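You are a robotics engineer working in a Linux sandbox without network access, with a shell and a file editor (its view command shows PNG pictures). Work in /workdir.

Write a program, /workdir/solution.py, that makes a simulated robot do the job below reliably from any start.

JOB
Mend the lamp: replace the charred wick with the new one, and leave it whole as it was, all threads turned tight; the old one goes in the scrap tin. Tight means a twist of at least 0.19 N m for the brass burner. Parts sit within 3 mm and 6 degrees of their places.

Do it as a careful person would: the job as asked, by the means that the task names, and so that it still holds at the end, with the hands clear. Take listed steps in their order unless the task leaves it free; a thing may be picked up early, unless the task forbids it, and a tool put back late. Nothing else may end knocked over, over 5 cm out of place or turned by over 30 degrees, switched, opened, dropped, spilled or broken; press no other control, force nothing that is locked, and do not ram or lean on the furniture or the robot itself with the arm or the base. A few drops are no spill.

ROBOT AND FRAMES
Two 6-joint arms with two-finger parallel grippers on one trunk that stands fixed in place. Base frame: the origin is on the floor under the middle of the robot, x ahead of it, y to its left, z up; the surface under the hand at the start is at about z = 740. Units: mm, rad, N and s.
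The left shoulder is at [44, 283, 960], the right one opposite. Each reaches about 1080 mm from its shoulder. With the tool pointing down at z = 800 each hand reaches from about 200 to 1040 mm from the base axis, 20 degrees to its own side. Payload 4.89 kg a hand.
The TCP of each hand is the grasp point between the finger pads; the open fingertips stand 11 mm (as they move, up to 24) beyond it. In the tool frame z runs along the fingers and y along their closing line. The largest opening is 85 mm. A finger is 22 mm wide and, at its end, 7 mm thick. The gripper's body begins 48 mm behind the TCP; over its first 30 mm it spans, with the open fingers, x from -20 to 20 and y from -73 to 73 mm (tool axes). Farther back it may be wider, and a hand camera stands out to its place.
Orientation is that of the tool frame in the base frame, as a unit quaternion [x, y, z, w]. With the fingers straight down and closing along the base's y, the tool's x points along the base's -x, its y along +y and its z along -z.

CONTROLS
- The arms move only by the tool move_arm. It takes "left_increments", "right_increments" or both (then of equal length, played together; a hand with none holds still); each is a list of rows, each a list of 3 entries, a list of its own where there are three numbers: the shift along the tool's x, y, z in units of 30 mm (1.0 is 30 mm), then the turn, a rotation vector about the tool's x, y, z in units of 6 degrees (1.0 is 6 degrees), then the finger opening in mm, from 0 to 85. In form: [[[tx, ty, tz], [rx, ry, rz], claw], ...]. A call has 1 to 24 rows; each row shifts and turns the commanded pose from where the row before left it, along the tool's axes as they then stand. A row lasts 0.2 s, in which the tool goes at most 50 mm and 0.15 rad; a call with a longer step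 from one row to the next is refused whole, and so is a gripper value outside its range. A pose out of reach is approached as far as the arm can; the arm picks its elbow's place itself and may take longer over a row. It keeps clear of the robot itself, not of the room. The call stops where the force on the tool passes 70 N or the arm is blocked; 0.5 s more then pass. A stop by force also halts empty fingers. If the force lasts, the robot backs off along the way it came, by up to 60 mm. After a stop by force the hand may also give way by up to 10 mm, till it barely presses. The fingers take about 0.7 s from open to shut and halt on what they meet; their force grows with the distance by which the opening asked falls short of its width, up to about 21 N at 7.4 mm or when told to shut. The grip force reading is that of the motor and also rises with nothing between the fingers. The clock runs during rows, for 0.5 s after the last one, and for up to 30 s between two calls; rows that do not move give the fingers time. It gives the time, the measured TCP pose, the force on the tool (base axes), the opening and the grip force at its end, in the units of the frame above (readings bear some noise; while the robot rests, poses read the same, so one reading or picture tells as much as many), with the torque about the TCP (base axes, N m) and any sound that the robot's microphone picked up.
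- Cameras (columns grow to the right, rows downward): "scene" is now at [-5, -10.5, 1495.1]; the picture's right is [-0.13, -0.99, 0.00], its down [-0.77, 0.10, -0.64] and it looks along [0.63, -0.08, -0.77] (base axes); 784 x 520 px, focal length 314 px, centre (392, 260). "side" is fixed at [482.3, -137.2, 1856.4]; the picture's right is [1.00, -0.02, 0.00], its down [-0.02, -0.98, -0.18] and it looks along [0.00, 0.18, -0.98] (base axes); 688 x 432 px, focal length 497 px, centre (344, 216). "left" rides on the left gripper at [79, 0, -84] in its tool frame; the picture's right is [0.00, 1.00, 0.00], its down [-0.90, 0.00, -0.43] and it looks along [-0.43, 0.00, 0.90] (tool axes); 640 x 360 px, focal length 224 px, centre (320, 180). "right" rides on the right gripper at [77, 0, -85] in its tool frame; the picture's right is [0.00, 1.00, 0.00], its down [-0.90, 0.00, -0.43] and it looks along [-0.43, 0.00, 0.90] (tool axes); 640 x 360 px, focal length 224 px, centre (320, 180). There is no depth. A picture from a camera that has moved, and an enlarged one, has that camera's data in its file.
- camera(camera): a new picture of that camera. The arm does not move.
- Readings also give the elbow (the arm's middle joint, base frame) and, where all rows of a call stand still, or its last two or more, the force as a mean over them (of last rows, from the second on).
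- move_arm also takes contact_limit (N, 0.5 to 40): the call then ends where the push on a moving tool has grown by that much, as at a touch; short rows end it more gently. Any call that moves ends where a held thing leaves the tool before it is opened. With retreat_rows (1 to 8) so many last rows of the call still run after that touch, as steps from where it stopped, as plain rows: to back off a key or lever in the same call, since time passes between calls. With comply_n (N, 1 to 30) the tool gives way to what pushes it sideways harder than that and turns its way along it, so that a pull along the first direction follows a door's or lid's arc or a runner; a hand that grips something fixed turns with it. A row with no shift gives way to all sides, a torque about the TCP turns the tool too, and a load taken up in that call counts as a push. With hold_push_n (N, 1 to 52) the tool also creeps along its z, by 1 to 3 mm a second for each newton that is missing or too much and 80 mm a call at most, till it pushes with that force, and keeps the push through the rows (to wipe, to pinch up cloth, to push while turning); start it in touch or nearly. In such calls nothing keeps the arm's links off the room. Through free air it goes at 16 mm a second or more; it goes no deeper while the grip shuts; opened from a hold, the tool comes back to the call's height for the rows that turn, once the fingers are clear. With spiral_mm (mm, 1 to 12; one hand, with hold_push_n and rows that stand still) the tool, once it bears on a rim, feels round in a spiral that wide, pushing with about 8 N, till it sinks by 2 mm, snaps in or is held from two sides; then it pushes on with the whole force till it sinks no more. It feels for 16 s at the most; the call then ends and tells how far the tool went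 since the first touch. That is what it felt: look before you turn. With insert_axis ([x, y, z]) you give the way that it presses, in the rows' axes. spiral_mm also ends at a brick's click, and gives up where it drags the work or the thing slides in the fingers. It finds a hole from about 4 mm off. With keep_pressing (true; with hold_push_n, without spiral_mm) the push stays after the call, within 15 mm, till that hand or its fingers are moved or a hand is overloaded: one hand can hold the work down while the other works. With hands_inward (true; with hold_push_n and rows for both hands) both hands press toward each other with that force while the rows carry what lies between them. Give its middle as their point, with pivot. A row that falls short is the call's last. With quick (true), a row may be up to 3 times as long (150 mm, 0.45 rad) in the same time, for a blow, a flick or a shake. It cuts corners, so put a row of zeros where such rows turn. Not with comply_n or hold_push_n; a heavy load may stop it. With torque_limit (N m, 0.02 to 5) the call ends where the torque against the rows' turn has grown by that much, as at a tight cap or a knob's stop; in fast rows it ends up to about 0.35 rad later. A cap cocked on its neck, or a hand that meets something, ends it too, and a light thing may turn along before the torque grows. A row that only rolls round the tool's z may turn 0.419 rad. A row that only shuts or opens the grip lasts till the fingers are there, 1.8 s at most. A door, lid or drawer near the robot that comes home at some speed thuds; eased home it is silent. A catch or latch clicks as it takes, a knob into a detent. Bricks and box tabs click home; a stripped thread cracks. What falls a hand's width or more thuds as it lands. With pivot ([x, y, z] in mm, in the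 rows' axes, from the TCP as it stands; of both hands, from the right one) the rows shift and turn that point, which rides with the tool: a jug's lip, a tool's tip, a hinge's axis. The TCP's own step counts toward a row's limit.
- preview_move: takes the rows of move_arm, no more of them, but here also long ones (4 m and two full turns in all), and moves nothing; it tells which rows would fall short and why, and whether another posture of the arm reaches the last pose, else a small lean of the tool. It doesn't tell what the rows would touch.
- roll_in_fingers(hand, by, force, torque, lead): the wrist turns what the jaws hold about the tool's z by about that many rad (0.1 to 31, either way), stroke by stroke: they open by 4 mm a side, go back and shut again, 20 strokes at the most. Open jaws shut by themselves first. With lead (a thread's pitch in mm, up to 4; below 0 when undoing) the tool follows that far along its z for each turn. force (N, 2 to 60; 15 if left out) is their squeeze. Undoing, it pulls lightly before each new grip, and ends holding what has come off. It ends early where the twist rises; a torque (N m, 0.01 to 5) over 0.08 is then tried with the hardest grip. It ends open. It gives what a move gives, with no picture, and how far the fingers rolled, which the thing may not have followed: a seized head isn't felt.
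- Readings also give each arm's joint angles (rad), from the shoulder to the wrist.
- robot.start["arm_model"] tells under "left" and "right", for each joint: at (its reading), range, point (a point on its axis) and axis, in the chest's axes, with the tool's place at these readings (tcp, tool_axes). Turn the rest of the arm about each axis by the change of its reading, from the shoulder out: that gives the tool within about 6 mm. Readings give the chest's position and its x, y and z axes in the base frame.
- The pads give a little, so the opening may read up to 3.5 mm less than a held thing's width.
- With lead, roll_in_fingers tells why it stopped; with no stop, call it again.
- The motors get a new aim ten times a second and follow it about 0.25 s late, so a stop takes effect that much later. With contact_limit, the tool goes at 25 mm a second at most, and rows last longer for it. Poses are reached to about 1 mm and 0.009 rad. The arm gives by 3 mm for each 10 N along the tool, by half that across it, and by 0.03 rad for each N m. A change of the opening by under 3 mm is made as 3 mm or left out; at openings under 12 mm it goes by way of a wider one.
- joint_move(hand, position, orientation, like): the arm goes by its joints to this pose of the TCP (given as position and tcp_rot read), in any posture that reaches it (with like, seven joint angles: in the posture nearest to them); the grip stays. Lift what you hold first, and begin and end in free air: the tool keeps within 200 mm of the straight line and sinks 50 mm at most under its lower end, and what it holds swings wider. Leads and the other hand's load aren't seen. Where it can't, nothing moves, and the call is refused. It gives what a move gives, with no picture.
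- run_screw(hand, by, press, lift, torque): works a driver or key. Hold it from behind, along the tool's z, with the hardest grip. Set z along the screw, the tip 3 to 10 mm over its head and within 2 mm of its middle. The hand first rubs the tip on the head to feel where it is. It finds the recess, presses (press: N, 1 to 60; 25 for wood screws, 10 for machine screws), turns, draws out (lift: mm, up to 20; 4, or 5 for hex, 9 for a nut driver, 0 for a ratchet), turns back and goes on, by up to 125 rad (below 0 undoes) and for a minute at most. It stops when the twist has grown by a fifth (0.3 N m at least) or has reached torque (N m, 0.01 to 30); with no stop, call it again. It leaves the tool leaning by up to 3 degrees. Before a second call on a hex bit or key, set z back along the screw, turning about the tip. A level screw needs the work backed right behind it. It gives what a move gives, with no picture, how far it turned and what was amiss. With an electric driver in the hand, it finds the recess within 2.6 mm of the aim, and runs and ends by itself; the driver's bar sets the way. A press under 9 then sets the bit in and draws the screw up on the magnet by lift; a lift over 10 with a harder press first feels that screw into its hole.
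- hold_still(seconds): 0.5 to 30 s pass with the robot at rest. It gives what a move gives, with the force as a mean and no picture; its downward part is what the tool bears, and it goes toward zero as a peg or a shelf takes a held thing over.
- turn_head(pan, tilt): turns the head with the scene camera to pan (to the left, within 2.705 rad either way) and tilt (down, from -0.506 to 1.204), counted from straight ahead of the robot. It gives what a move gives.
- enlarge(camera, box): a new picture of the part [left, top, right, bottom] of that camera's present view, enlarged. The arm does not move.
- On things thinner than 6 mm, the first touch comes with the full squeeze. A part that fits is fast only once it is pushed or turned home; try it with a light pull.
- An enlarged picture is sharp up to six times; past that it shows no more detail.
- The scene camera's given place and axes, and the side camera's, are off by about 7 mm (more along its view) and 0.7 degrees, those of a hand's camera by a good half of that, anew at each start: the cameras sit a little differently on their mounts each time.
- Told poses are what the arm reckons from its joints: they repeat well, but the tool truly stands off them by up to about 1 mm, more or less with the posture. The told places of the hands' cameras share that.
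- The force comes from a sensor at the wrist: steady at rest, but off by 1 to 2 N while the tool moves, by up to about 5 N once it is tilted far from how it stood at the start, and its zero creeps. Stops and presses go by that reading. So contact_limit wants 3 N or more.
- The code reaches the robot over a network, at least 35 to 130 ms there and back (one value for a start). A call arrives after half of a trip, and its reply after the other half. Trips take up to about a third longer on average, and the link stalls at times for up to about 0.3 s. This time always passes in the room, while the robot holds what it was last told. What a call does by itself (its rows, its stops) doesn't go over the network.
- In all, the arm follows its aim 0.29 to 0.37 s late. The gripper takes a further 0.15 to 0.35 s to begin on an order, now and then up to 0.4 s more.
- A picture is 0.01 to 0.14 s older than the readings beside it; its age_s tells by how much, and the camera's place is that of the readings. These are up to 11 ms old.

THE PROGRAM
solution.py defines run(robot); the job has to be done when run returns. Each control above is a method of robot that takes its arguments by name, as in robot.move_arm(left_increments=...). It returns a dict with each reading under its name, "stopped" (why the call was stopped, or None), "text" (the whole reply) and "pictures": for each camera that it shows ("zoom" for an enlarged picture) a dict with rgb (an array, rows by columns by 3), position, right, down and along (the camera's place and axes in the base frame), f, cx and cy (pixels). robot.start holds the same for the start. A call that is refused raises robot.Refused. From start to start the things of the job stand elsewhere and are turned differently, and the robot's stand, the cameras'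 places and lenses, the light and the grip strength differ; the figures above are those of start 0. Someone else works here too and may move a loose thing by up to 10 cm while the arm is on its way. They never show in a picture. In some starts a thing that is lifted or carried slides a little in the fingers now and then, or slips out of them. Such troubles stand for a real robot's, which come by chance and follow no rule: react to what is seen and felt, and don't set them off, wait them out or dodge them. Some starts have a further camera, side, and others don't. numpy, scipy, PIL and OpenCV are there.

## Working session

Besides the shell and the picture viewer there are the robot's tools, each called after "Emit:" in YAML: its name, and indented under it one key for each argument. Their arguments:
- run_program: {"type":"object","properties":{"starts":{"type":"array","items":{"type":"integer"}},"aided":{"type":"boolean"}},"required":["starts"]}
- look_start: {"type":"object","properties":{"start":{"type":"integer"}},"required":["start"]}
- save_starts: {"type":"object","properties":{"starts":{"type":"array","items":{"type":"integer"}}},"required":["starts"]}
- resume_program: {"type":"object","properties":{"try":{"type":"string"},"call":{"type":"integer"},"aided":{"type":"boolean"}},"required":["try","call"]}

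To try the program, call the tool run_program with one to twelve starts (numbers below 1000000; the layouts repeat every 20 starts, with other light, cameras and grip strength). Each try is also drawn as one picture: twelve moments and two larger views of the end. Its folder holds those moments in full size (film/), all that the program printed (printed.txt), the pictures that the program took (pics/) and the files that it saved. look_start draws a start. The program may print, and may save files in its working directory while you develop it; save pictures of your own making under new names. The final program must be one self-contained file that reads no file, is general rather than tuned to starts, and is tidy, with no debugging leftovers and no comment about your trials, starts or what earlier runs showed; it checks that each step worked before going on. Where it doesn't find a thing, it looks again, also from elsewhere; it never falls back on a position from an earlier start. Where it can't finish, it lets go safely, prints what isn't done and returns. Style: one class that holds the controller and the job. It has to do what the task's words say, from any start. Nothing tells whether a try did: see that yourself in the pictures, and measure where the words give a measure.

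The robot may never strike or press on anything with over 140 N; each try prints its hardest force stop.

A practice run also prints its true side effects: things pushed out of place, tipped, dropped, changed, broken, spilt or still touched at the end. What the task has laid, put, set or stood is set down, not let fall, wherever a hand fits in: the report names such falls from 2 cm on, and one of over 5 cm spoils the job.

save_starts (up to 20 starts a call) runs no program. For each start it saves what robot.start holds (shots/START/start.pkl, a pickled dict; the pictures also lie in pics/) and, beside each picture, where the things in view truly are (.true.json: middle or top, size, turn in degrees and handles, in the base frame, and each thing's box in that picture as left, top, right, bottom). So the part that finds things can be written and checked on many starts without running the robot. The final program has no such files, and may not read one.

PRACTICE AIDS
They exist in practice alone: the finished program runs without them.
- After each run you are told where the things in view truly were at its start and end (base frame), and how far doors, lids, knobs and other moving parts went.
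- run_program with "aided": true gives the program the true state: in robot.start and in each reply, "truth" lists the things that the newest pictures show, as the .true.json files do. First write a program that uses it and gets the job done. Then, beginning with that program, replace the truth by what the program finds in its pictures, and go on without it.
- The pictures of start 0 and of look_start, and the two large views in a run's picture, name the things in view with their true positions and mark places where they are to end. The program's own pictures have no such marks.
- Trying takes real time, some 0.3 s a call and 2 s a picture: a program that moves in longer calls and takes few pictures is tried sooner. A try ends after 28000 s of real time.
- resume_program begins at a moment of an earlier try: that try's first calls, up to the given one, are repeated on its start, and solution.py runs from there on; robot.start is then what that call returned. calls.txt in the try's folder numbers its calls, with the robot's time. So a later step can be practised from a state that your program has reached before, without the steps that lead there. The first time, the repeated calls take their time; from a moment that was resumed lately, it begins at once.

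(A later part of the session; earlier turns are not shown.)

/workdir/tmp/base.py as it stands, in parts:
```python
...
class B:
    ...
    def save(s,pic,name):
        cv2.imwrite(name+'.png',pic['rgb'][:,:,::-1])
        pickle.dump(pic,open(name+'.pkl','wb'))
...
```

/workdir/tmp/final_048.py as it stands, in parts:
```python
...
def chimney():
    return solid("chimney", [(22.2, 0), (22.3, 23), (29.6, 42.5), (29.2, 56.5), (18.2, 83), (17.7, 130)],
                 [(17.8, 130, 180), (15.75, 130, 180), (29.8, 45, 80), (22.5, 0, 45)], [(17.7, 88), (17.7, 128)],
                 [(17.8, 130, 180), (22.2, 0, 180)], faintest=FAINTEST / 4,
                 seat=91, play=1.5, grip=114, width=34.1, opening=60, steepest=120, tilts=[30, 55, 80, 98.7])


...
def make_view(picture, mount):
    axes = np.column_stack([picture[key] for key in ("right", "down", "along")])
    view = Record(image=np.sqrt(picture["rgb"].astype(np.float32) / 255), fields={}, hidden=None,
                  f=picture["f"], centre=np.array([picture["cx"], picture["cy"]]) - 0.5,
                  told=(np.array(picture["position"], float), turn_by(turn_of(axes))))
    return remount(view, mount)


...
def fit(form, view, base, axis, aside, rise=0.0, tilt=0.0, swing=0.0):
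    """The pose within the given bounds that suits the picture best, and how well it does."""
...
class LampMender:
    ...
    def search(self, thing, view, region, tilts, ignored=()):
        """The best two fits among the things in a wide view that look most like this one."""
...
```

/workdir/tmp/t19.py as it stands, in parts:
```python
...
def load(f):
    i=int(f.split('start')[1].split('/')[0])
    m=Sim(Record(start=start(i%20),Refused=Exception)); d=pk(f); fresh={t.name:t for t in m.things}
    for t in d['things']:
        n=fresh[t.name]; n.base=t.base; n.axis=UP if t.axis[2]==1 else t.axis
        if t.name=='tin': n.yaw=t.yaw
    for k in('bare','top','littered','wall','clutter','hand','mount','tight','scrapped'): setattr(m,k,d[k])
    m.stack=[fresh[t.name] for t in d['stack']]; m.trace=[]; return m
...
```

View /workdir/runs/051_start191/film.png

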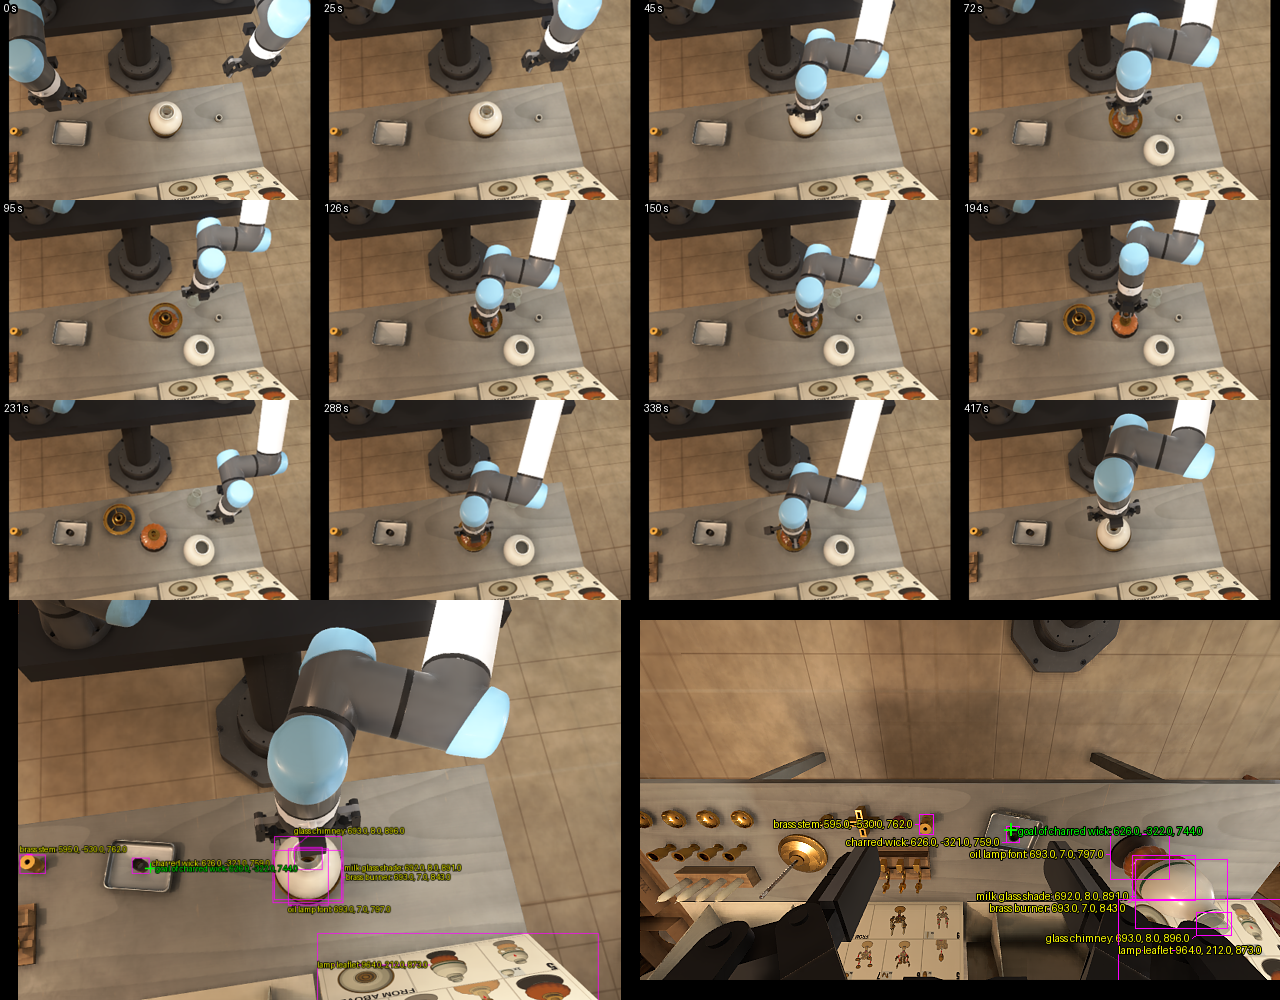

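```bash
cd /workdir/runs; cat 051_start191/printed.txt | tail -3 | cut -c1-200; ls 051_start191/film | tr '\n' ' '; echo; for s in 191 193; do echo == $s; awk '{printf "%s", substr($4,1,1)=="m" ? "." : substr($4,1,1); if (NR%20==0) printf " [%d@%ds] ", NR, $2} END {print ""}' 051_start$s/calls.txt; done; ls 051_start191/pics | head -8
```

```text
The lamp is mended.
00_0s.png 01_25s.png 02_45s.png 03_72s.png 04_95s.png 05_126s.png 06_150s.png 07_194s.png 08_231s.png 09_288s.png 10_338s.png 11_417s.png 
== 191
..e.e.e.e.e.e.cee.e. [20@31s] e.c.c.e.e.e...ee.... [40@68s] e..e.e.e...e....e.e. [60@103s] e.e..e.....e.....e.. [80@136s] ...e.....e.......e.. [100@177s] ..e..e.e.e...e...ee. [120@208s] ...e..e..e.e.e..e.ce [140@241s] .e..ee....e..e.e.e.. [160@275s] e..e.....e....e..... [180@311s] e....e......e....... [200@343s] ..e.e.e.e..e.e....e. [220@379s] .e.e.e..e.ee.....e.. [240@417s] 
== 193
..e.e.e.e.e.e.cee.e. [20@29s] e.c.c.e.e.e...ee.... [40@66s] e..e.e.e...e....e.e. [60@101s] e.e..e.....e....e... [80@137s] .e.....e......e....e [100@177s] ...e.e.e.e.e.e.e.e.. [120@211s] .e...ee....e..e..e.e [140@243s] .e..e..ee....e...e.e [160@279s] .e..e..eee....e..... [180@313s] e....e.....e........ [200@347s] ...e.e.e.e..e.e....e [220@380s] .e..e..e...e....e.e. [240@416s] e.e..e.eee...e....e. [260@447s] .e.e.e..e.ee.....e.. [280@485s] 
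000_left.json
000_left.png
000_right.json
000_right.png
000_scene.json
000_scene.png
000_side.json
000_side.png
```

```bash
cd /workdir/runs; python - <<'EOF'
import json,glob,numpy as np
from PIL import Image, ImageDraw
for s,lo,hi in ((191,112,146),(193,200,280)):
    calls=[l.split() for l in open('051_start%d/calls.txt'%s)]
    pc=[c for c in calls if c[3] in('enlarge','camera')]
    fs=[f for f in sorted(glob.glob('051_start%d/pics/*.png'%s)) if not f.split('/')[-1].startswith('000')]
    print(s,len(pc),len(fs))
    tiles=[]
    for c,f in zip(pc,fs):
        if lo<=int(c[0])<=hi:
            j=json.load(open(f[:-4]+'.json'))
            p=j.get('position') or j.get('camera',{}).get('position')
            im=Image.open(f).convert('RGB'); im.thumbnail((200,170))
            t=Image.new('RGB',(200,185)); t.paste(im,(0,15)); ImageDraw.Draw(t).text((2,2),'c%s %ss %s'%(c[0],c[1],np.round(p).astype(int).tolist() if p else ''))
            tiles.append(t)
    n=6; W=Image.new('RGB',(200*n,185*(-(-len(tiles)//n))))
    for k,t in enumerate(tiles): W.paste(t,(200*(k%n),185*(k//n)))
    W.save('/workdir/tmp/m%d.png'%s); print(W.size)
EOF
```

```text
191 76 76
(1200, 555)
193 93 93
(1200, 925)
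```

View /workdir/tmp/m191.png

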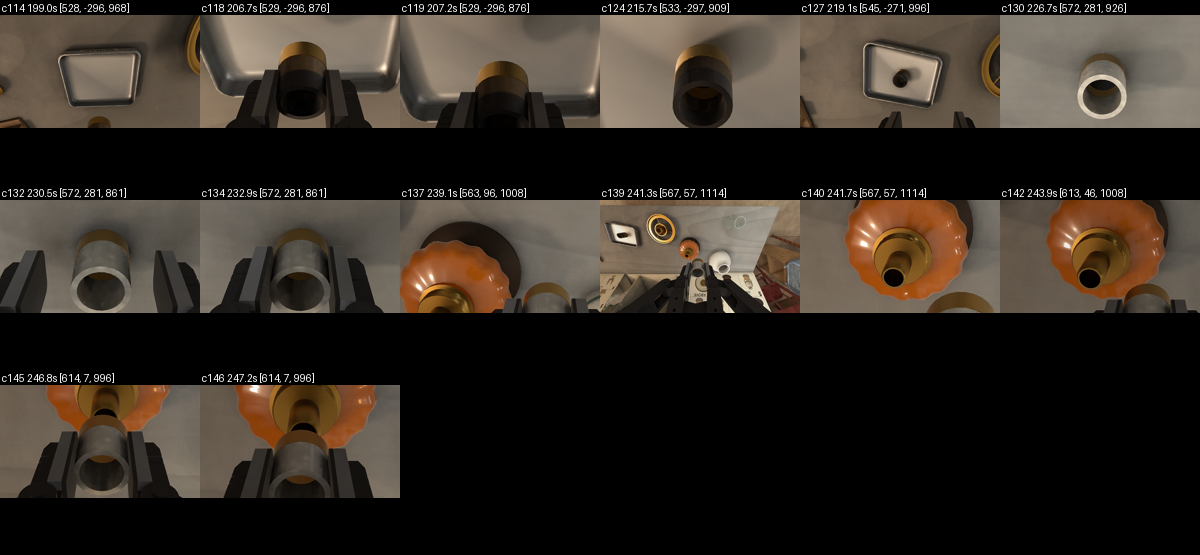

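View /workdir/tmp/m193.png

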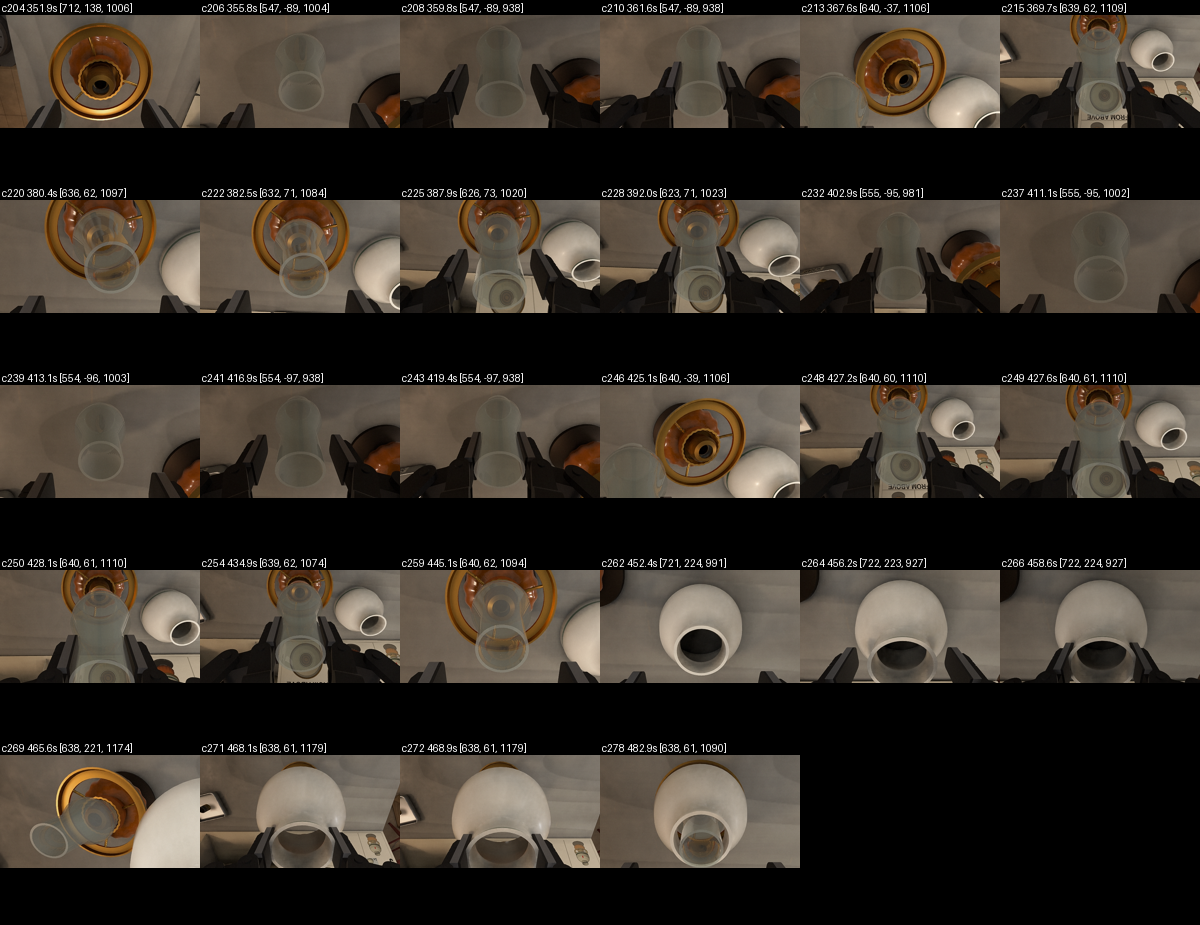

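```bash
cd /workdir/tmp; python - <<'EOF'
import glob,re,json,pickle,numpy as np,sys
sys.path.insert(0,'.')
import importlib.util
sp=importlib.util.spec_from_file_location('s','final_048.py'); S=importlib.util.module_from_spec(sp); sp.loader.exec_module(S)
R={}
for d in sorted(glob.glob('../runs/0[234]*_start*')):
    if int(d.split('/')[-1][:3])<27 or int(d.split('/')[-1][:3]) in (29,30,35,36): continue
    try: L=open(d+'/log.txt').read().split('\n')
    except: continue
    for l in L:
        m=re.search(r'fit (.*?) let_go p\d+ .*? q ([-\d.]+) c (\[.*?\]) d (\[.*?\]) tilt ([\d.]+)',l)
        if m and eval(m[3])[2]>825: R.setdefault(m[1],[]).append([float(m[2]),np.hypot(*eval(m[4])[:2]),eval(m[4])[2],float(m[5])])
for k,v in R.items():
    v=np.array(v); print(k,len(v),'q min',v[:,0].min(),'xy',np.sort(v[:,1])[-3:].round(1),'z',v[:,2].min(),v[:,2].max(),'tilt med',np.median(v[:,3]),np.sort(v[:,3])[-4:])
from PIL import Image
calls=[l.split() for l in open('../runs/051_start193/calls.txt')]
pc=[c for c in calls if c[3] in('enlarge','camera')]
fs=[f for f in sorted(glob.glob('../runs/051_start193/pics/*.png')) if not f.split('/')[-1].startswith('000')]
for c,f in zip(pc,fs):
    if c[0] in('220','259'):
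        j=json.load(open(f[:-4]+'.json')); j['rgb']=np.array(Image.open(f).convert('RGB'))
        v=S.make_view(j,np.zeros(6)); t=S.chimney()
        r=S.fit(t.above,v,np.array([717.,61,831]),S.UP,14,8,0.2)
        print(c[0],r.base.round(1),r.axis.round(3),round(r.quality,2))
EOF
```

```text
new wick 63 q min 0.69 xy [1.  1.1 1.2] z -0.53 0.79 tilt med 0.34 [0.56 0.64 0.64 0.65]
burner 63 q min 0.76 xy [1.9 2.2 3.5] z -0.82 0.5 tilt med 0.15 [0.34 0.39 0.47 0.49]
chimney 63 q min 0.59 xy [2.4 2.6 3. ] z -0.6 0.64 tilt med 0.26 [0.8  0.83 0.87 1.37]
shade 62 q min 0.65 xy [1.7 1.8 1.9] z -0.51 0.8 tilt med 0.13 [0.31 0.34 0.37 0.4 ]
220 [708.6  59.4 826.4] [-0.038  0.095  0.995] 0.46
259 [706.3  63.6 838.7] [ 0.003 -0.     1.   ] 0.72
```

Emit:
run_program:
  starts: [196,197,198,199,200,201,202,203,204,205,206,207]

```text
start 196: the program ran to its end; ended at 395 s after 226 calls; force stops 0; side effects: none; picture: runs/052_start196/film.png
truly, at the start (base frame, mm): oil lamp font middle [765.0, -78.0, 797.0], turned -39.0 degrees; wick middle [708.0, 194.0, 755.0], turned -130.0 degrees; glass chimney middle [765.0, -78.0, 896.0], turned -39.0 degrees; milk glass shade middle [765.0, -78.0, 890.0], turned -39.0 degrees; brass burner middle [765.0, -78.0, 842.0], turned -39.0 degrees; scrap tin top [711.0, -249.0, 744.0], turned -85.0 degrees; scrap tin middle [711.0, -249.0, 751.0], turned -85.0 degrees
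truly, at the end (base frame, mm): oil lamp font middle [764.0, -80.0, 797.0], turned -39.0 degrees; wick middle [763.0, -80.0, 842.0], turned -131.0 degrees; glass chimney middle [763.0, -80.0, 896.0], turned -39.0 degrees; milk glass shade middle [765.0, -80.0, 891.0], turned -39.0 degrees; brass burner middle [764.0, -80.0, 843.0], turned 50.0 degrees; charred wick middle [712.0, -249.0, 759.0], turned -38.0 degrees; scrap tin top [711.0, -249.0, 744.0], turned -85.0 degrees; scrap tin middle [711.0, -249.0, 751.0], turned -85.0 degrees; tree leaflet middle [1026.0, -219.0, 873.0], turned 90.0 degrees
The lamp is mended.

start 197: the program ran to its end; ended at 386 s after 229 calls; force stops 0; side effects: none; picture: runs/052_start197/film.png
truly, at the start (base frame, mm): oil lamp font middle [797.0, 239.0, 797.0], turned -79.0 degrees; wick middle [720.0, 344.0, 755.0], turned -41.0 degrees; glass chimney middle [797.0, 239.0, 896.0], turned -79.0 degrees; milk glass shade middle [797.0, 239.0, 890.0], turned -79.0 degrees; brass burner middle [797.0, 239.0, 842.0], turned -79.0 degrees; scrap tin top [807.0, -150.0, 744.0], turned -102.0 degrees; scrap tin middle [807.0, -150.0, 751.0], turned -102.0 degrees
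truly, at the end (base frame, mm): oil lamp font middle [796.0, 240.0, 797.0], turned -79.0 degrees; wick middle [796.0, 240.0, 842.0], turned -41.0 degrees; glass chimney middle [796.0, 240.0, 896.0], turned -78.0 degrees; milk glass shade middle [797.0, 240.0, 891.0], turned -79.0 degrees; brass burner middle [796.0, 240.0, 843.0], turned 19.0 degrees; charred wick middle [806.0, -150.0, 759.0], turned -80.0 degrees; scrap tin top [807.0, -150.0, 744.0], turned -102.0 degrees; lamp leaflet middle [1016.0, 315.0, 873.0], turned -90.0 degrees
The lamp is mended.

start 198: the program ran to its end; ended at 386 s after 230 calls; force stops 0; side effects: none; picture: runs/052_start198/film.png
truly, at the start (base frame, mm): oil lamp font middle [575.0, 106.0, 797.0], turned -14.0 degrees; wick middle [390.0, 113.0, 755.0], turned 31.0 degrees; glass chimney middle [575.0, 106.0, 896.0], turned -14.0 degrees; milk glass shade middle [575.0, 106.0, 890.0], turned -14.0 degrees; brass burner middle [575.0, 106.0, 842.0], turned -14.0 degrees; scrap tin top [759.0, -154.0, 744.0], turned -6.0 degrees; lamp leaflet middle [718.0, 377.0, 873.0], turned -45.0 degrees; scrap tin middle [759.0, -154.0, 751.0], turned -6.0 degrees
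truly, at the end (base frame, mm): oil lamp font middle [575.0, 106.0, 797.0], turned -14.0 degrees; wick middle [574.0, 105.0, 842.0], turned 30.0 degrees; glass chimney middle [575.0, 105.0, 896.0], turned -20.0 degrees; milk glass shade middle [576.0, 105.0, 891.0], turned -11.0 degrees; brass burner middle [575.0, 106.0, 843.0], turned 81.0 degrees; charred wick middle [759.0, -156.0, 759.0], turned -28.0 degrees; scrap tin top [759.0, -154.0, 744.0], turned -6.0 degrees; lamp leaflet middle [718.0, 377.0, 873.0], turned -45.0 degrees
The lamp is mended.

start 199: the program ran to its end; ended at 390 s after 235 calls; force stops 0; side effects: none; picture: runs/052_start199/film.png
truly, at the start (base frame, mm): oil lamp font middle [705.0, -60.0, 797.0], turned -107.0 degrees; wick middle [624.0, 234.0, 755.0], turned -95.0 degrees; glass chimney middle [705.0, -60.0, 896.0], turned -107.0 degrees; milk glass shade middle [705.0, -60.0, 890.0], turned -107.0 degrees; brass burner middle [705.0, -60.0, 842.0], turned -107.0 degrees; scrap tin top [657.0, -275.0, 744.0], turned -84.0 degrees; scrap tin middle [657.0, -275.0, 751.0], turned -84.0 degrees
truly, at the end (base frame, mm): oil lamp font middle [707.0, -64.0, 797.0], turned -101.0 degrees; wick middle [707.0, -64.0, 842.0], turned -94.0 degrees; glass chimney middle [707.0, -64.0, 896.0], turned -108.0 degrees; milk glass shade middle [708.0, -64.0, 891.0], turned -105.0 degrees; brass burner middle [707.0, -64.0, 843.0], turned -9.0 degrees; charred wick middle [654.0, -275.0, 759.0], turned -105.0 degrees; scrap tin top [657.0, -275.0, 744.0], turned -84.0 degrees; tree leaflet middle [976.0, -169.0, 873.0], turned 90.0 degrees; scrap tin middle [657.0, -275.0, 751.0], turned -84.0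 degrees
The lamp is mended.

start 200: the program ran to its end; ended at 446 s after 253 calls; force stops 0; side effects: none; picture: runs/052_start200/film.png
truly, at the start (base frame, mm): oil lamp font middle [538.0, -63.0, 797.0], turned -9.0 degrees; wick middle [459.0, 134.0, 755.0], turned -170.0 degrees; glass chimney middle [538.0, -63.0, 896.0], turned -9.0 degrees; milk glass shade middle [538.0, -63.0, 890.0], turned -9.0 degrees; brass burner middle [538.0, -63.0, 842.0], turned -9.0 degrees; scrap tin top [676.0, -242.0, 744.0], turned -119.0 degrees; scrolled arm middle [633.0, -557.0, 781.0], turned 0.0 degrees; scrolled arm middle [633.0, -599.0, 781.0], turned 0.0 degrees; brass stem middle [495.0, -530.0, 762.0], turned -90.0 degrees; scrap tin middle [676.0, -242.0, 751.0], turned -119.0 degrees; scrolled arm middle [633.0, -641.0, 781.0], turned 0.0 degrees; lamp leaflet middle [874.0, 209.0, 873.0], turned -90.0 degrees; slotted rail middle [627.0, -620.0, 757.0], turned -90.0 degrees; tree leaflet middle [876.0, -219.0, 873.0], turned 90.0 degrees; ruby bead middle [495.0, -597.0, 754.0], turned -90.0 degrees; scrolled arm middle [633.0, -683.0, 781.0], turned 0.0 degrees
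truly, at the end (base frame, mm): oil lamp font middle [543.0, -63.0, 797.0], turned -3.0 degrees; wick middle [543.0, -63.0, 842.0], turned -171.0 degrees; glass chimney middle [542.0, -63.0, 896.0], turned -10.0 degrees; milk glass shade middle [544.0, -64.0, 891.0], turned -10.0 degrees; brass burner middle [543.0, -63.0, 843.0], turned 54.0 degrees; charred wick middle [675.0, -241.0, 759.0], turned -2.0 degrees; scrap tin top [676.0, -242.0, 744.0], turned -119.0 degrees; scrap tin middle [676.0, -242.0, 751.0], turned -119.0 degrees
Setback: the hand met something on its way.
The lamp is mended.

start 201: the program ran to its end; ended at 462 s after 277 calls; force stops 0; side effects: none; picture: runs/052_start201/film.png
truly, at the start (base frame, mm): oil lamp font middle [754.0, 270.0, 797.0], turned -81.0 degrees; wick middle [866.0, 409.0, 755.0], turned 35.0 degrees; glass chimney middle [754.0, 270.0, 896.0], turned -81.0 degrees; milk glass shade middle [754.0, 270.0, 890.0], turned -81.0 degrees; brass burner middle [754.0, 270.0, 842.0], turned -81.0 degrees; scrap tin top [727.0, 39.0, 744.0], turned 169.0 degrees
truly, at the end (base frame, mm): oil lamp font middle [755.0, 270.0, 797.0], turned -82.0 degrees; wick middle [754.0, 270.0, 842.0], turned 33.0 degrees; glass chimney middle [755.0, 270.0, 896.0], turned -81.0 degrees; milk glass shade middle [755.0, 270.0, 891.0], turned -79.0 degrees; brass burner middle [755.0, 270.0, 843.0], turned 18.0 degrees; charred wick middle [725.0, 38.0, 759.0], turned -28.0 degrees; scrap tin top [727.0, 39.0, 744.0], turned 169.0 degrees; lamp leaflet middle [1024.0, 359.0, 873.0], turned -90.0 degrees; scrap tin middle [727.0, 39.0, 751.0], turned 169.0 degrees
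Setback: the shade slipped out of the fingers.
Setback: the charred wick slipped out of the fingers.
The lamp is mended.

start 202: the program ran to its end; ended at 481 s after 268 calls; force stops 0; side effects: none; picture: runs/052_start202/film.png
truly, at the start (base frame, mm): oil lamp font middle [685.0, 79.0, 797.0], turned -36.0 degrees; wick middle [484.0, 110.0, 755.0], turned 130.0 degrees; glass chimney middle [685.0, 79.0, 896.0], turned -36.0 degrees; milk glass shade middle [685.0, 79.0, 890.0], turned -36.0 degrees; brass burner middle [685.0, 79.0, 842.0], turned -36.0 degrees; scrap tin top [853.0, -109.0, 744.0], turned -22.0 degrees; lamp leaflet middle [718.0, 377.0, 873.0], turned -45.0 degrees; scrap tin middle [853.0, -109.0, 751.0], turned -22.0 degrees
truly, at the end (base frame, mm): oil lamp font middle [688.0, 80.0, 797.0], turned -34.0 degrees; wick middle [688.0, 80.0, 842.0], turned 131.0 degrees; glass chimney middle [688.0, 80.0, 896.0], turned -36.0 degrees; milk glass shade middle [688.0, 81.0, 891.0], turned -10.0 degrees; brass burner middle [688.0, 80.0, 843.0], turned 46.0 degrees; charred wick middle [853.0, -106.0, 759.0], turned -36.0 degrees; scrap tin top [853.0, -109.0, 744.0], turned -22.0 degrees; lamp leaflet middle [718.0, 377.0, 873.0], turned -45.0 degrees; scrap tin middle [853.0, -109.0, 751.0], turned -22.0 degrees; tree leaflet middle [1022.0, 76.0, 873.0], turned 135.0 degrees
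Setback: the shade slipped out of the fingers.
The lamp is mended.

start 203: the program ran to its end; ended at 447 s after 249 calls; force stops 0; side effects: none; picture: runs/052_start203/film.png
truly, at the start (base frame, mm): oil lamp font middle [659.0, 200.0, 797.0], turned -103.0 degrees; wick middle [619.0, 341.0, 755.0], turned -64.0 degrees; glass chimney middle [659.0, 200.0, 896.0], turned -103.0 degrees; milk glass shade middle [659.0, 200.0, 890.0], turned -103.0 degrees; brass burner middle [659.0, 200.0, 842.0], turned -103.0 degrees; scrap tin top [630.0, -193.0, 744.0], turned -77.0 degrees; scrap tin middle [630.0, -193.0, 751.0], turned -77.0 degrees
truly, at the end (base frame, mm): oil lamp font middle [659.0, 201.0, 797.0], turned -102.0 degrees; wick middle [659.0, 201.0, 842.0], turned -67.0 degrees; glass chimney middle [659.0, 201.0, 896.0], turned -103.0 degrees; milk glass shade middle [660.0, 201.0, 891.0], turned -103.0 degrees; brass burner middle [659.0, 201.0, 843.0], turned -14.0 degrees; charred wick middle [631.0, -192.0, 759.0], turned -102.0 degrees; scrap tin top [630.0, -193.0, 744.0], turned -77.0 degrees; lamp leaflet middle [974.0, 309.0, 873.0], turned -90.0 degrees; brass stem middle [595.0, -430.0, 762.0], turned -90.0 degrees; ruby bead middle [595.0, -497.0, 754.0], turned -90.0 degrees
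Setback: the burner is not where it was.
The lamp is mended.

start 204: the program ran to its end; ended at 401 s after 229 calls; force stops 0; side effects: none; picture: runs/052_start204/film.png
truly, at the start (base frame, mm): oil lamp font middle [804.0, 82.0, 797.0], turned -45.0 degrees; wick middle [601.0, -14.0, 755.0], turned -121.0 degrees; glass chimney middle [804.0, 82.0, 896.0], turned -45.0 degrees; milk glass shade middle [804.0, 82.0, 890.0], turned -45.0 degrees; brass burner middle [804.0, 82.0, 842.0], turned -45.0 degrees; scrap tin top [729.0, -89.0, 744.0], turned 13.0 degrees; brass stem middle [645.0, -530.0, 762.0], turned -90.0 degrees; scrap tin middle [729.0, -89.0, 751.0], turned 13.0 degrees; scrolled arm middle [783.0, -557.0, 781.0], turned 0.0 degrees; scrolled arm middle [783.0, -599.0, 781.0], turned 0.0 degrees; ruby bead middle [645.0, -597.0, 754.0], turned -90.0 degrees; tree leaflet middle [1026.0, -219.0, 873.0], turned 90.0 degrees
truly, at the end (base frame, mm): oil lamp font middle [803.0, 82.0, 797.0], turned -46.0 degrees; wick middle [803.0, 82.0, 842.0], turned -121.0 degrees; glass chimney middle [804.0, 82.0, 896.0], turned -45.0 degrees; milk glass shade middle [804.0, 82.0, 891.0], turned -45.0 degrees; brass burner middle [803.0, 82.0, 843.0], turned 78.0 degrees; charred wick middle [729.0, -89.0, 759.0], turned -45.0 degrees; scrap tin top [729.0, -89.0, 744.0], turned 13.0 degrees; lamp leaflet middle [1024.0, 209.0, 873.0], turned -90.0 degrees; scrap tin middle [729.0, -89.0, 751.0], turned 13.0 degrees
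The lamp is mended.

start 205: the program ran to its end; ended at 404 s after 229 calls; force stops 0; side effects: none; picture: runs/052_start205/film.png
truly, at the start (base frame, mm): oil lamp font middle [655.0, 243.0, 797.0], turned -135.0 degrees; wick middle [739.0, 355.0, 755.0], turned -106.0 degrees; glass chimney middle [655.0, 243.0, 896.0], turned -135.0 degrees; milk glass shade middle [655.0, 243.0, 890.0], turned -135.0 degrees; brass burner middle [655.0, 243.0, 842.0], turned -135.0 degrees; scrap tin top [703.0, -97.0, 744.0], turned -108.0 degrees
truly, at the end (base frame, mm): oil lamp font middle [654.0, 243.0, 797.0], turned -135.0 degrees; wick middle [654.0, 243.0, 842.0], turned -107.0 degrees; glass chimney middle [655.0, 243.0, 896.0], turned -136.0 degrees; milk glass shade middle [654.0, 244.0, 891.0], turned -135.0 degrees; brass burner middle [654.0, 243.0, 843.0], turned -25.0 degrees; charred wick middle [703.0, -95.0, 759.0], turned -135.0 degrees; scrap tin top [703.0, -97.0, 744.0], turned -108.0 degrees; lamp leaflet middle [958.0, 311.0, 873.0], turned -90.0 degrees; brass stem middle [595.0, -430.0, 762.0], turned -90.0 degrees; ruby bead middle [595.0, -497.0, 754.0], turned -90.0 degrees
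The lamp is mended.

start 206: the program ran to its end; ended at 441 s after 261 calls; force stops 0; side effects: none; picture: runs/052_start206/film.png
truly, at the start (base frame, mm): oil lamp font middle [576.0, 54.0, 797.0], turned -112.0 degrees; wick middle [685.0, 230.0, 755.0], turned -82.0 degrees; glass chimney middle [576.0, 54.0, 896.0], turned -112.0 degrees; milk glass shade middle [576.0, 54.0, 890.0], turned -112.0 degrees; brass burner middle [576.0, 54.0, 842.0], turned -112.0 degrees; scrap tin top [550.0, -133.0, 744.0], turned -39.0 degrees; scrap tin middle [550.0, -133.0, 751.0], turned -39.0 degrees; tree leaflet middle [876.0, -269.0, 873.0], turned 90.0 degrees
truly, at the end (base frame, mm): oil lamp font middle [576.0, 55.0, 797.0], turned -111.0 degrees; wick middle [576.0, 55.0, 842.0], turned -81.0 degrees; glass chimney middle [576.0, 56.0, 896.0], turned -113.0 degrees; milk glass shade middle [577.0, 55.0, 891.0], turned -106.0 degrees; brass burner middle [576.0, 55.0, 843.0], turned -16.0 degrees; charred wick middle [549.0, -135.0, 759.0], turned -96.0 degrees; scrap tin top [550.0, -133.0, 744.0], turned -39.0 degrees; scrap tin middle [550.0, -133.0, 751.0], turned -39.0 degrees; lamp leaflet middle [874.0, 159.0, 873.0], turned -90.0 degrees; brass stem middle [495.0, -580.0, 762.0], turned -90.0 degrees; ruby bead middle [495.0, -647.0, 754.0], turned -90.0 degrees
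Setback: the burner is not where it was.
The lamp is mended.

start 207: the program ran to its end; ended at 458 s after 265 calls; force stops 0; side effects: none; picture: runs/052_start207/film.png
truly, at the start (base frame, mm): oil lamp font middle [828.0, 86.0, 797.0], turned -40.0 degrees; wick middle [656.0, -28.0, 755.0], turned 109.0 degrees; glass chimney middle [828.0, 86.0, 896.0], turned -40.0 degrees; milk glass shade middle [828.0, 86.0, 890.0], turned -40.0 degrees; brass burner middle [828.0, 86.0, 842.0], turned -40.0 degrees; scrap tin top [877.0, -103.0, 744.0], turned -138.0 degrees
truly, at the end (base frame, mm): oil lamp font middle [828.0, 89.0, 797.0], turned -37.0 degrees; wick middle [828.0, 89.0, 842.0], turned 110.0 degrees; glass chimney middle [829.0, 89.0, 896.0], turned -41.0 degrees; milk glass shade middle [828.0, 88.0, 891.0], turned -18.0 degrees; brass burner middle [828.0, 89.0, 843.0], turned 59.0 degrees; charred wick middle [872.0, -104.0, 759.0], turned -37.0 degrees; scrap tin top [877.0, -103.0, 744.0], turned -138.0 degrees; lamp leaflet middle [930.0, 306.0, 873.0], turned -45.0 degrees; scrap tin middle [877.0, -103.0, 751.0], turned -138.0 degrees
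The lamp is mended.
```

```bash
cd /workdir/runs; for s in 200 207; do echo == $s; awk '{printf "%s", substr($4,1,1)=="m" ? "." : substr($4,1,1); if (NR%20==0) printf " [%d@%ds] ", NR, $2} END {print ""}' 052_start$s/calls.txt; done; cat > /workdir/tmp/mont.py <<'EOF'
import json,glob,sys,numpy as np
from PIL import Image, ImageDraw
d,lo,hi=sys.argv[1],int(sys.argv[2]),int(sys.argv[3])
calls=[l.split() for l in open('/workdir/runs/%s/calls.txt'%d)]
pc=[c for c in calls if c[3] in('enlarge','camera')]
fs=[f for f in sorted(glob.glob('/workdir/runs/%s/pics/*.png'%d)) if not f.split('/')[-1].startswith('000')]
tiles=[]
for c,f in zip(pc,fs):
    if lo<=int(c[0])<=hi:
        p=json.load(open(f[:-4]+'.json')).get('position')
        im=Image.open(f).convert('RGB'); im.thumbnail((200,115))
        t=Image.new('RGB',(200,130)); t.paste(im,(0,15)); ImageDraw.Draw(t).text((2,2),'c%s %ss %s'%(c[0],c[1],np.round(p).astype(int).tolist()))
        tiles.append(t)
n=6; W=Image.new('RGB',(200*n,130*(-(-len(tiles)//n))))
for k,t in enumerate(tiles): W.paste(t,(200*(k%n),130*(k//n)))
W.save('/workdir/tmp/m_%s.png'%d[-3:])
EOF
```

```text
== 200
..e.e.e.e.e.e.cee.e. [20@33s] e.c.c.e.e.e...ee.... [40@73s] e..e.e.e...e....e.e. [60@108s] e.e..e.....e.....e.. [80@141s] ...e....e.......e... [100@184s] .e..e.e.e...e...ee.. [120@215s] ..e..e..e.e.e..e..ee [140@245s] ....e..e.e.e..e..eee [160@277s] ....e.....e.....e... [180@317s] ..e.....e........... [200@348s] e.e.e.e..e.e....e..e [220@385s] ....ce.e.e.e..e.e.e. [240@424s] .e.ee.....e..
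== 207
..e.e.e.e.e.e.ceeee. [20@29s] e.e.c.c.e.e.e...ee.. [40@64s] ..e..e.e.e...e....e. [60@98s] e.e.e..e.....e.....e [80@130s] ....e.....e......e.. [100@172s] ..e..e.e.e...e...e.. [120@204s] ..e..e..e.e.e..e..ee [140@233s] ....e..e.e.e..e..e.. [160@270s] ..e.....e.....e..... [180@304s] e..........e.e.e.e.. [200@336s] e.e....e..e.e.e..e.e [220@373s] e.....e.e.e.e...ee.. [240@414s] ..e...e.e.e..e.ee... [260@452s] ..e..
```

```bash
cd /workdir/tmp; python mont.py 052_start200 212 242; python mont.py 052_start207 200 245; sed -n '215,230p' ../runs/052_start200/calls.txt | awk '{printf "%s:%s ", $1,$2}'; python -c "
from PIL import Image
a,b=Image.open('m_200.png'),Image.open('m_207.png'); W=Image.new('RGB',(1200,a.height+b.height+10),'blue'); W.paste(a,(0,0)); W.paste(b,(0,a.height+10)); W.save('m_both.png')"
```

```text
215:375.3 216:377.4 217:377.5 218:380.6 219:385.4 220:385.4 221:389.1 222:390.0 223:391.6 224:392.7 225:392.8 226:399.8 227:401.8 228:401.9 229:403.7 230:403.8 
```

View /workdir/tmp/m_both.png

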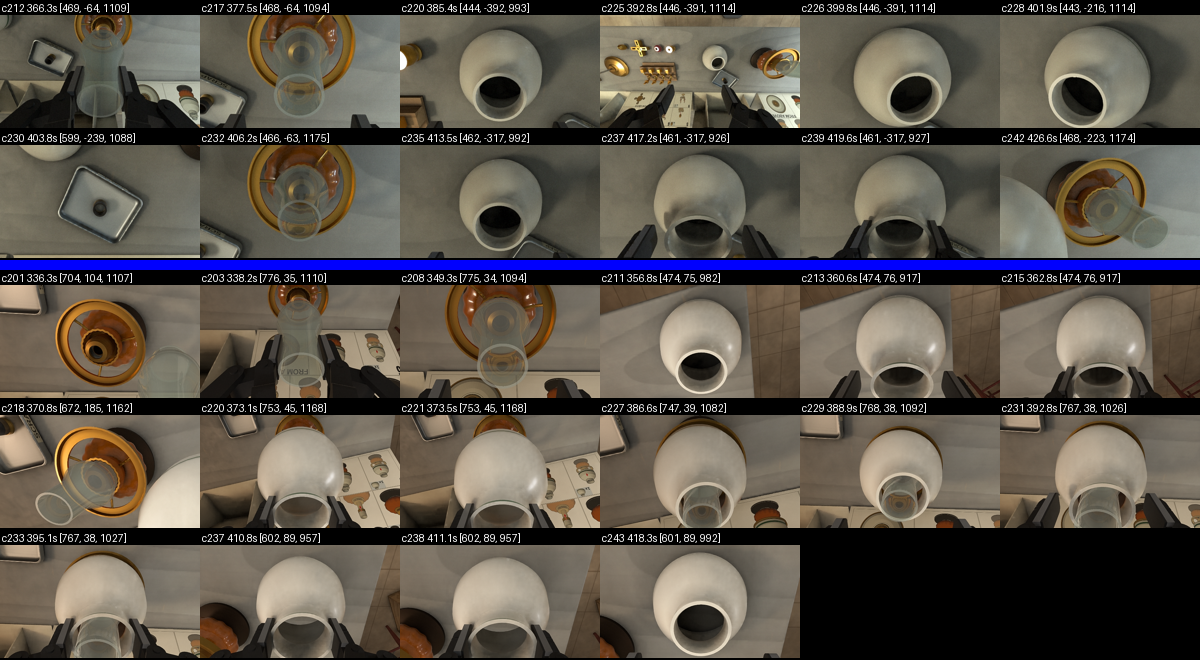

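```bash
cd /workdir; cmp solution.py tmp/final_048.py && cmp solution.py runs/052_start207/solution.py && echo "delivered == tested"; python - <<'EOF'
import ast,re,collections
src=open('/workdir/solution.py').read(); t=ast.parse(src)
words=collections.Counter(re.findall(r'\w+',src))
names=[n.name for n in ast.walk(t) if isinstance(n,(ast.FunctionDef,ast.ClassDef))]
names+=[x.id for n in t.body if isinstance(n,ast.Assign) for tg in n.targets for x in ast.walk(tg) if isinstance(x,ast.Name)]
names+=[a.asname or a.name for n in t.body if isinstance(n,(ast.Import,ast.ImportFrom)) for a in n.names]
print('unused:',[n for n in names if words[n]<2]); print('classes:',[n.name for n in t.body if isinstance(n,ast.ClassDef)])
EOF
grep -nE "open\(|pickle|truth|imwrite|\.save|debug|TODO|trial|sleep" solution.py; grep -n "print(" solution.py
python - <<'EOF'
import glob,collections
c=collections.Counter()
for d in sorted(glob.glob('/workdir/runs/048_*')+glob.glob('/workdir/runs/051_*')+glob.glob('/workdir/runs/052_*')):
    for l in open(d+'/printed.txt'):
        if l.startswith('Setback'): c[l.strip()]+=1; print(d[-3:],l.strip()[9:],end=' | ')
EOF
```

```text
delivered == tested
unused: ['__init__']
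classes: ['LampMender']
608:            print("The lamp is mended.")
612:            print(f"Stopped: {trouble}. Not done: {'; '.join(undone) or 'the last check'}.")
635:                print(f"Setback: {trouble}.")
172 the new wick is not where it was. | 175 the burner slipped out of the fingers. | 177 the burner slipped out of the fingers. | 179 the shade is not where it was. | 180 the new wick is not where it was. | 182 the chimney slipped out of the fingers. | 184 the new wick is not where it was. | 189 the burner slipped out of the fingers. | 200 the hand met something on its way. | 201 the shade slipped out of the fingers. | 201 the charred wick slipped out of the fingers. | 202 the shade slipped out of the fingers. | 203 the burner is not where it was. | 206 the burner is not where it was. | 
```

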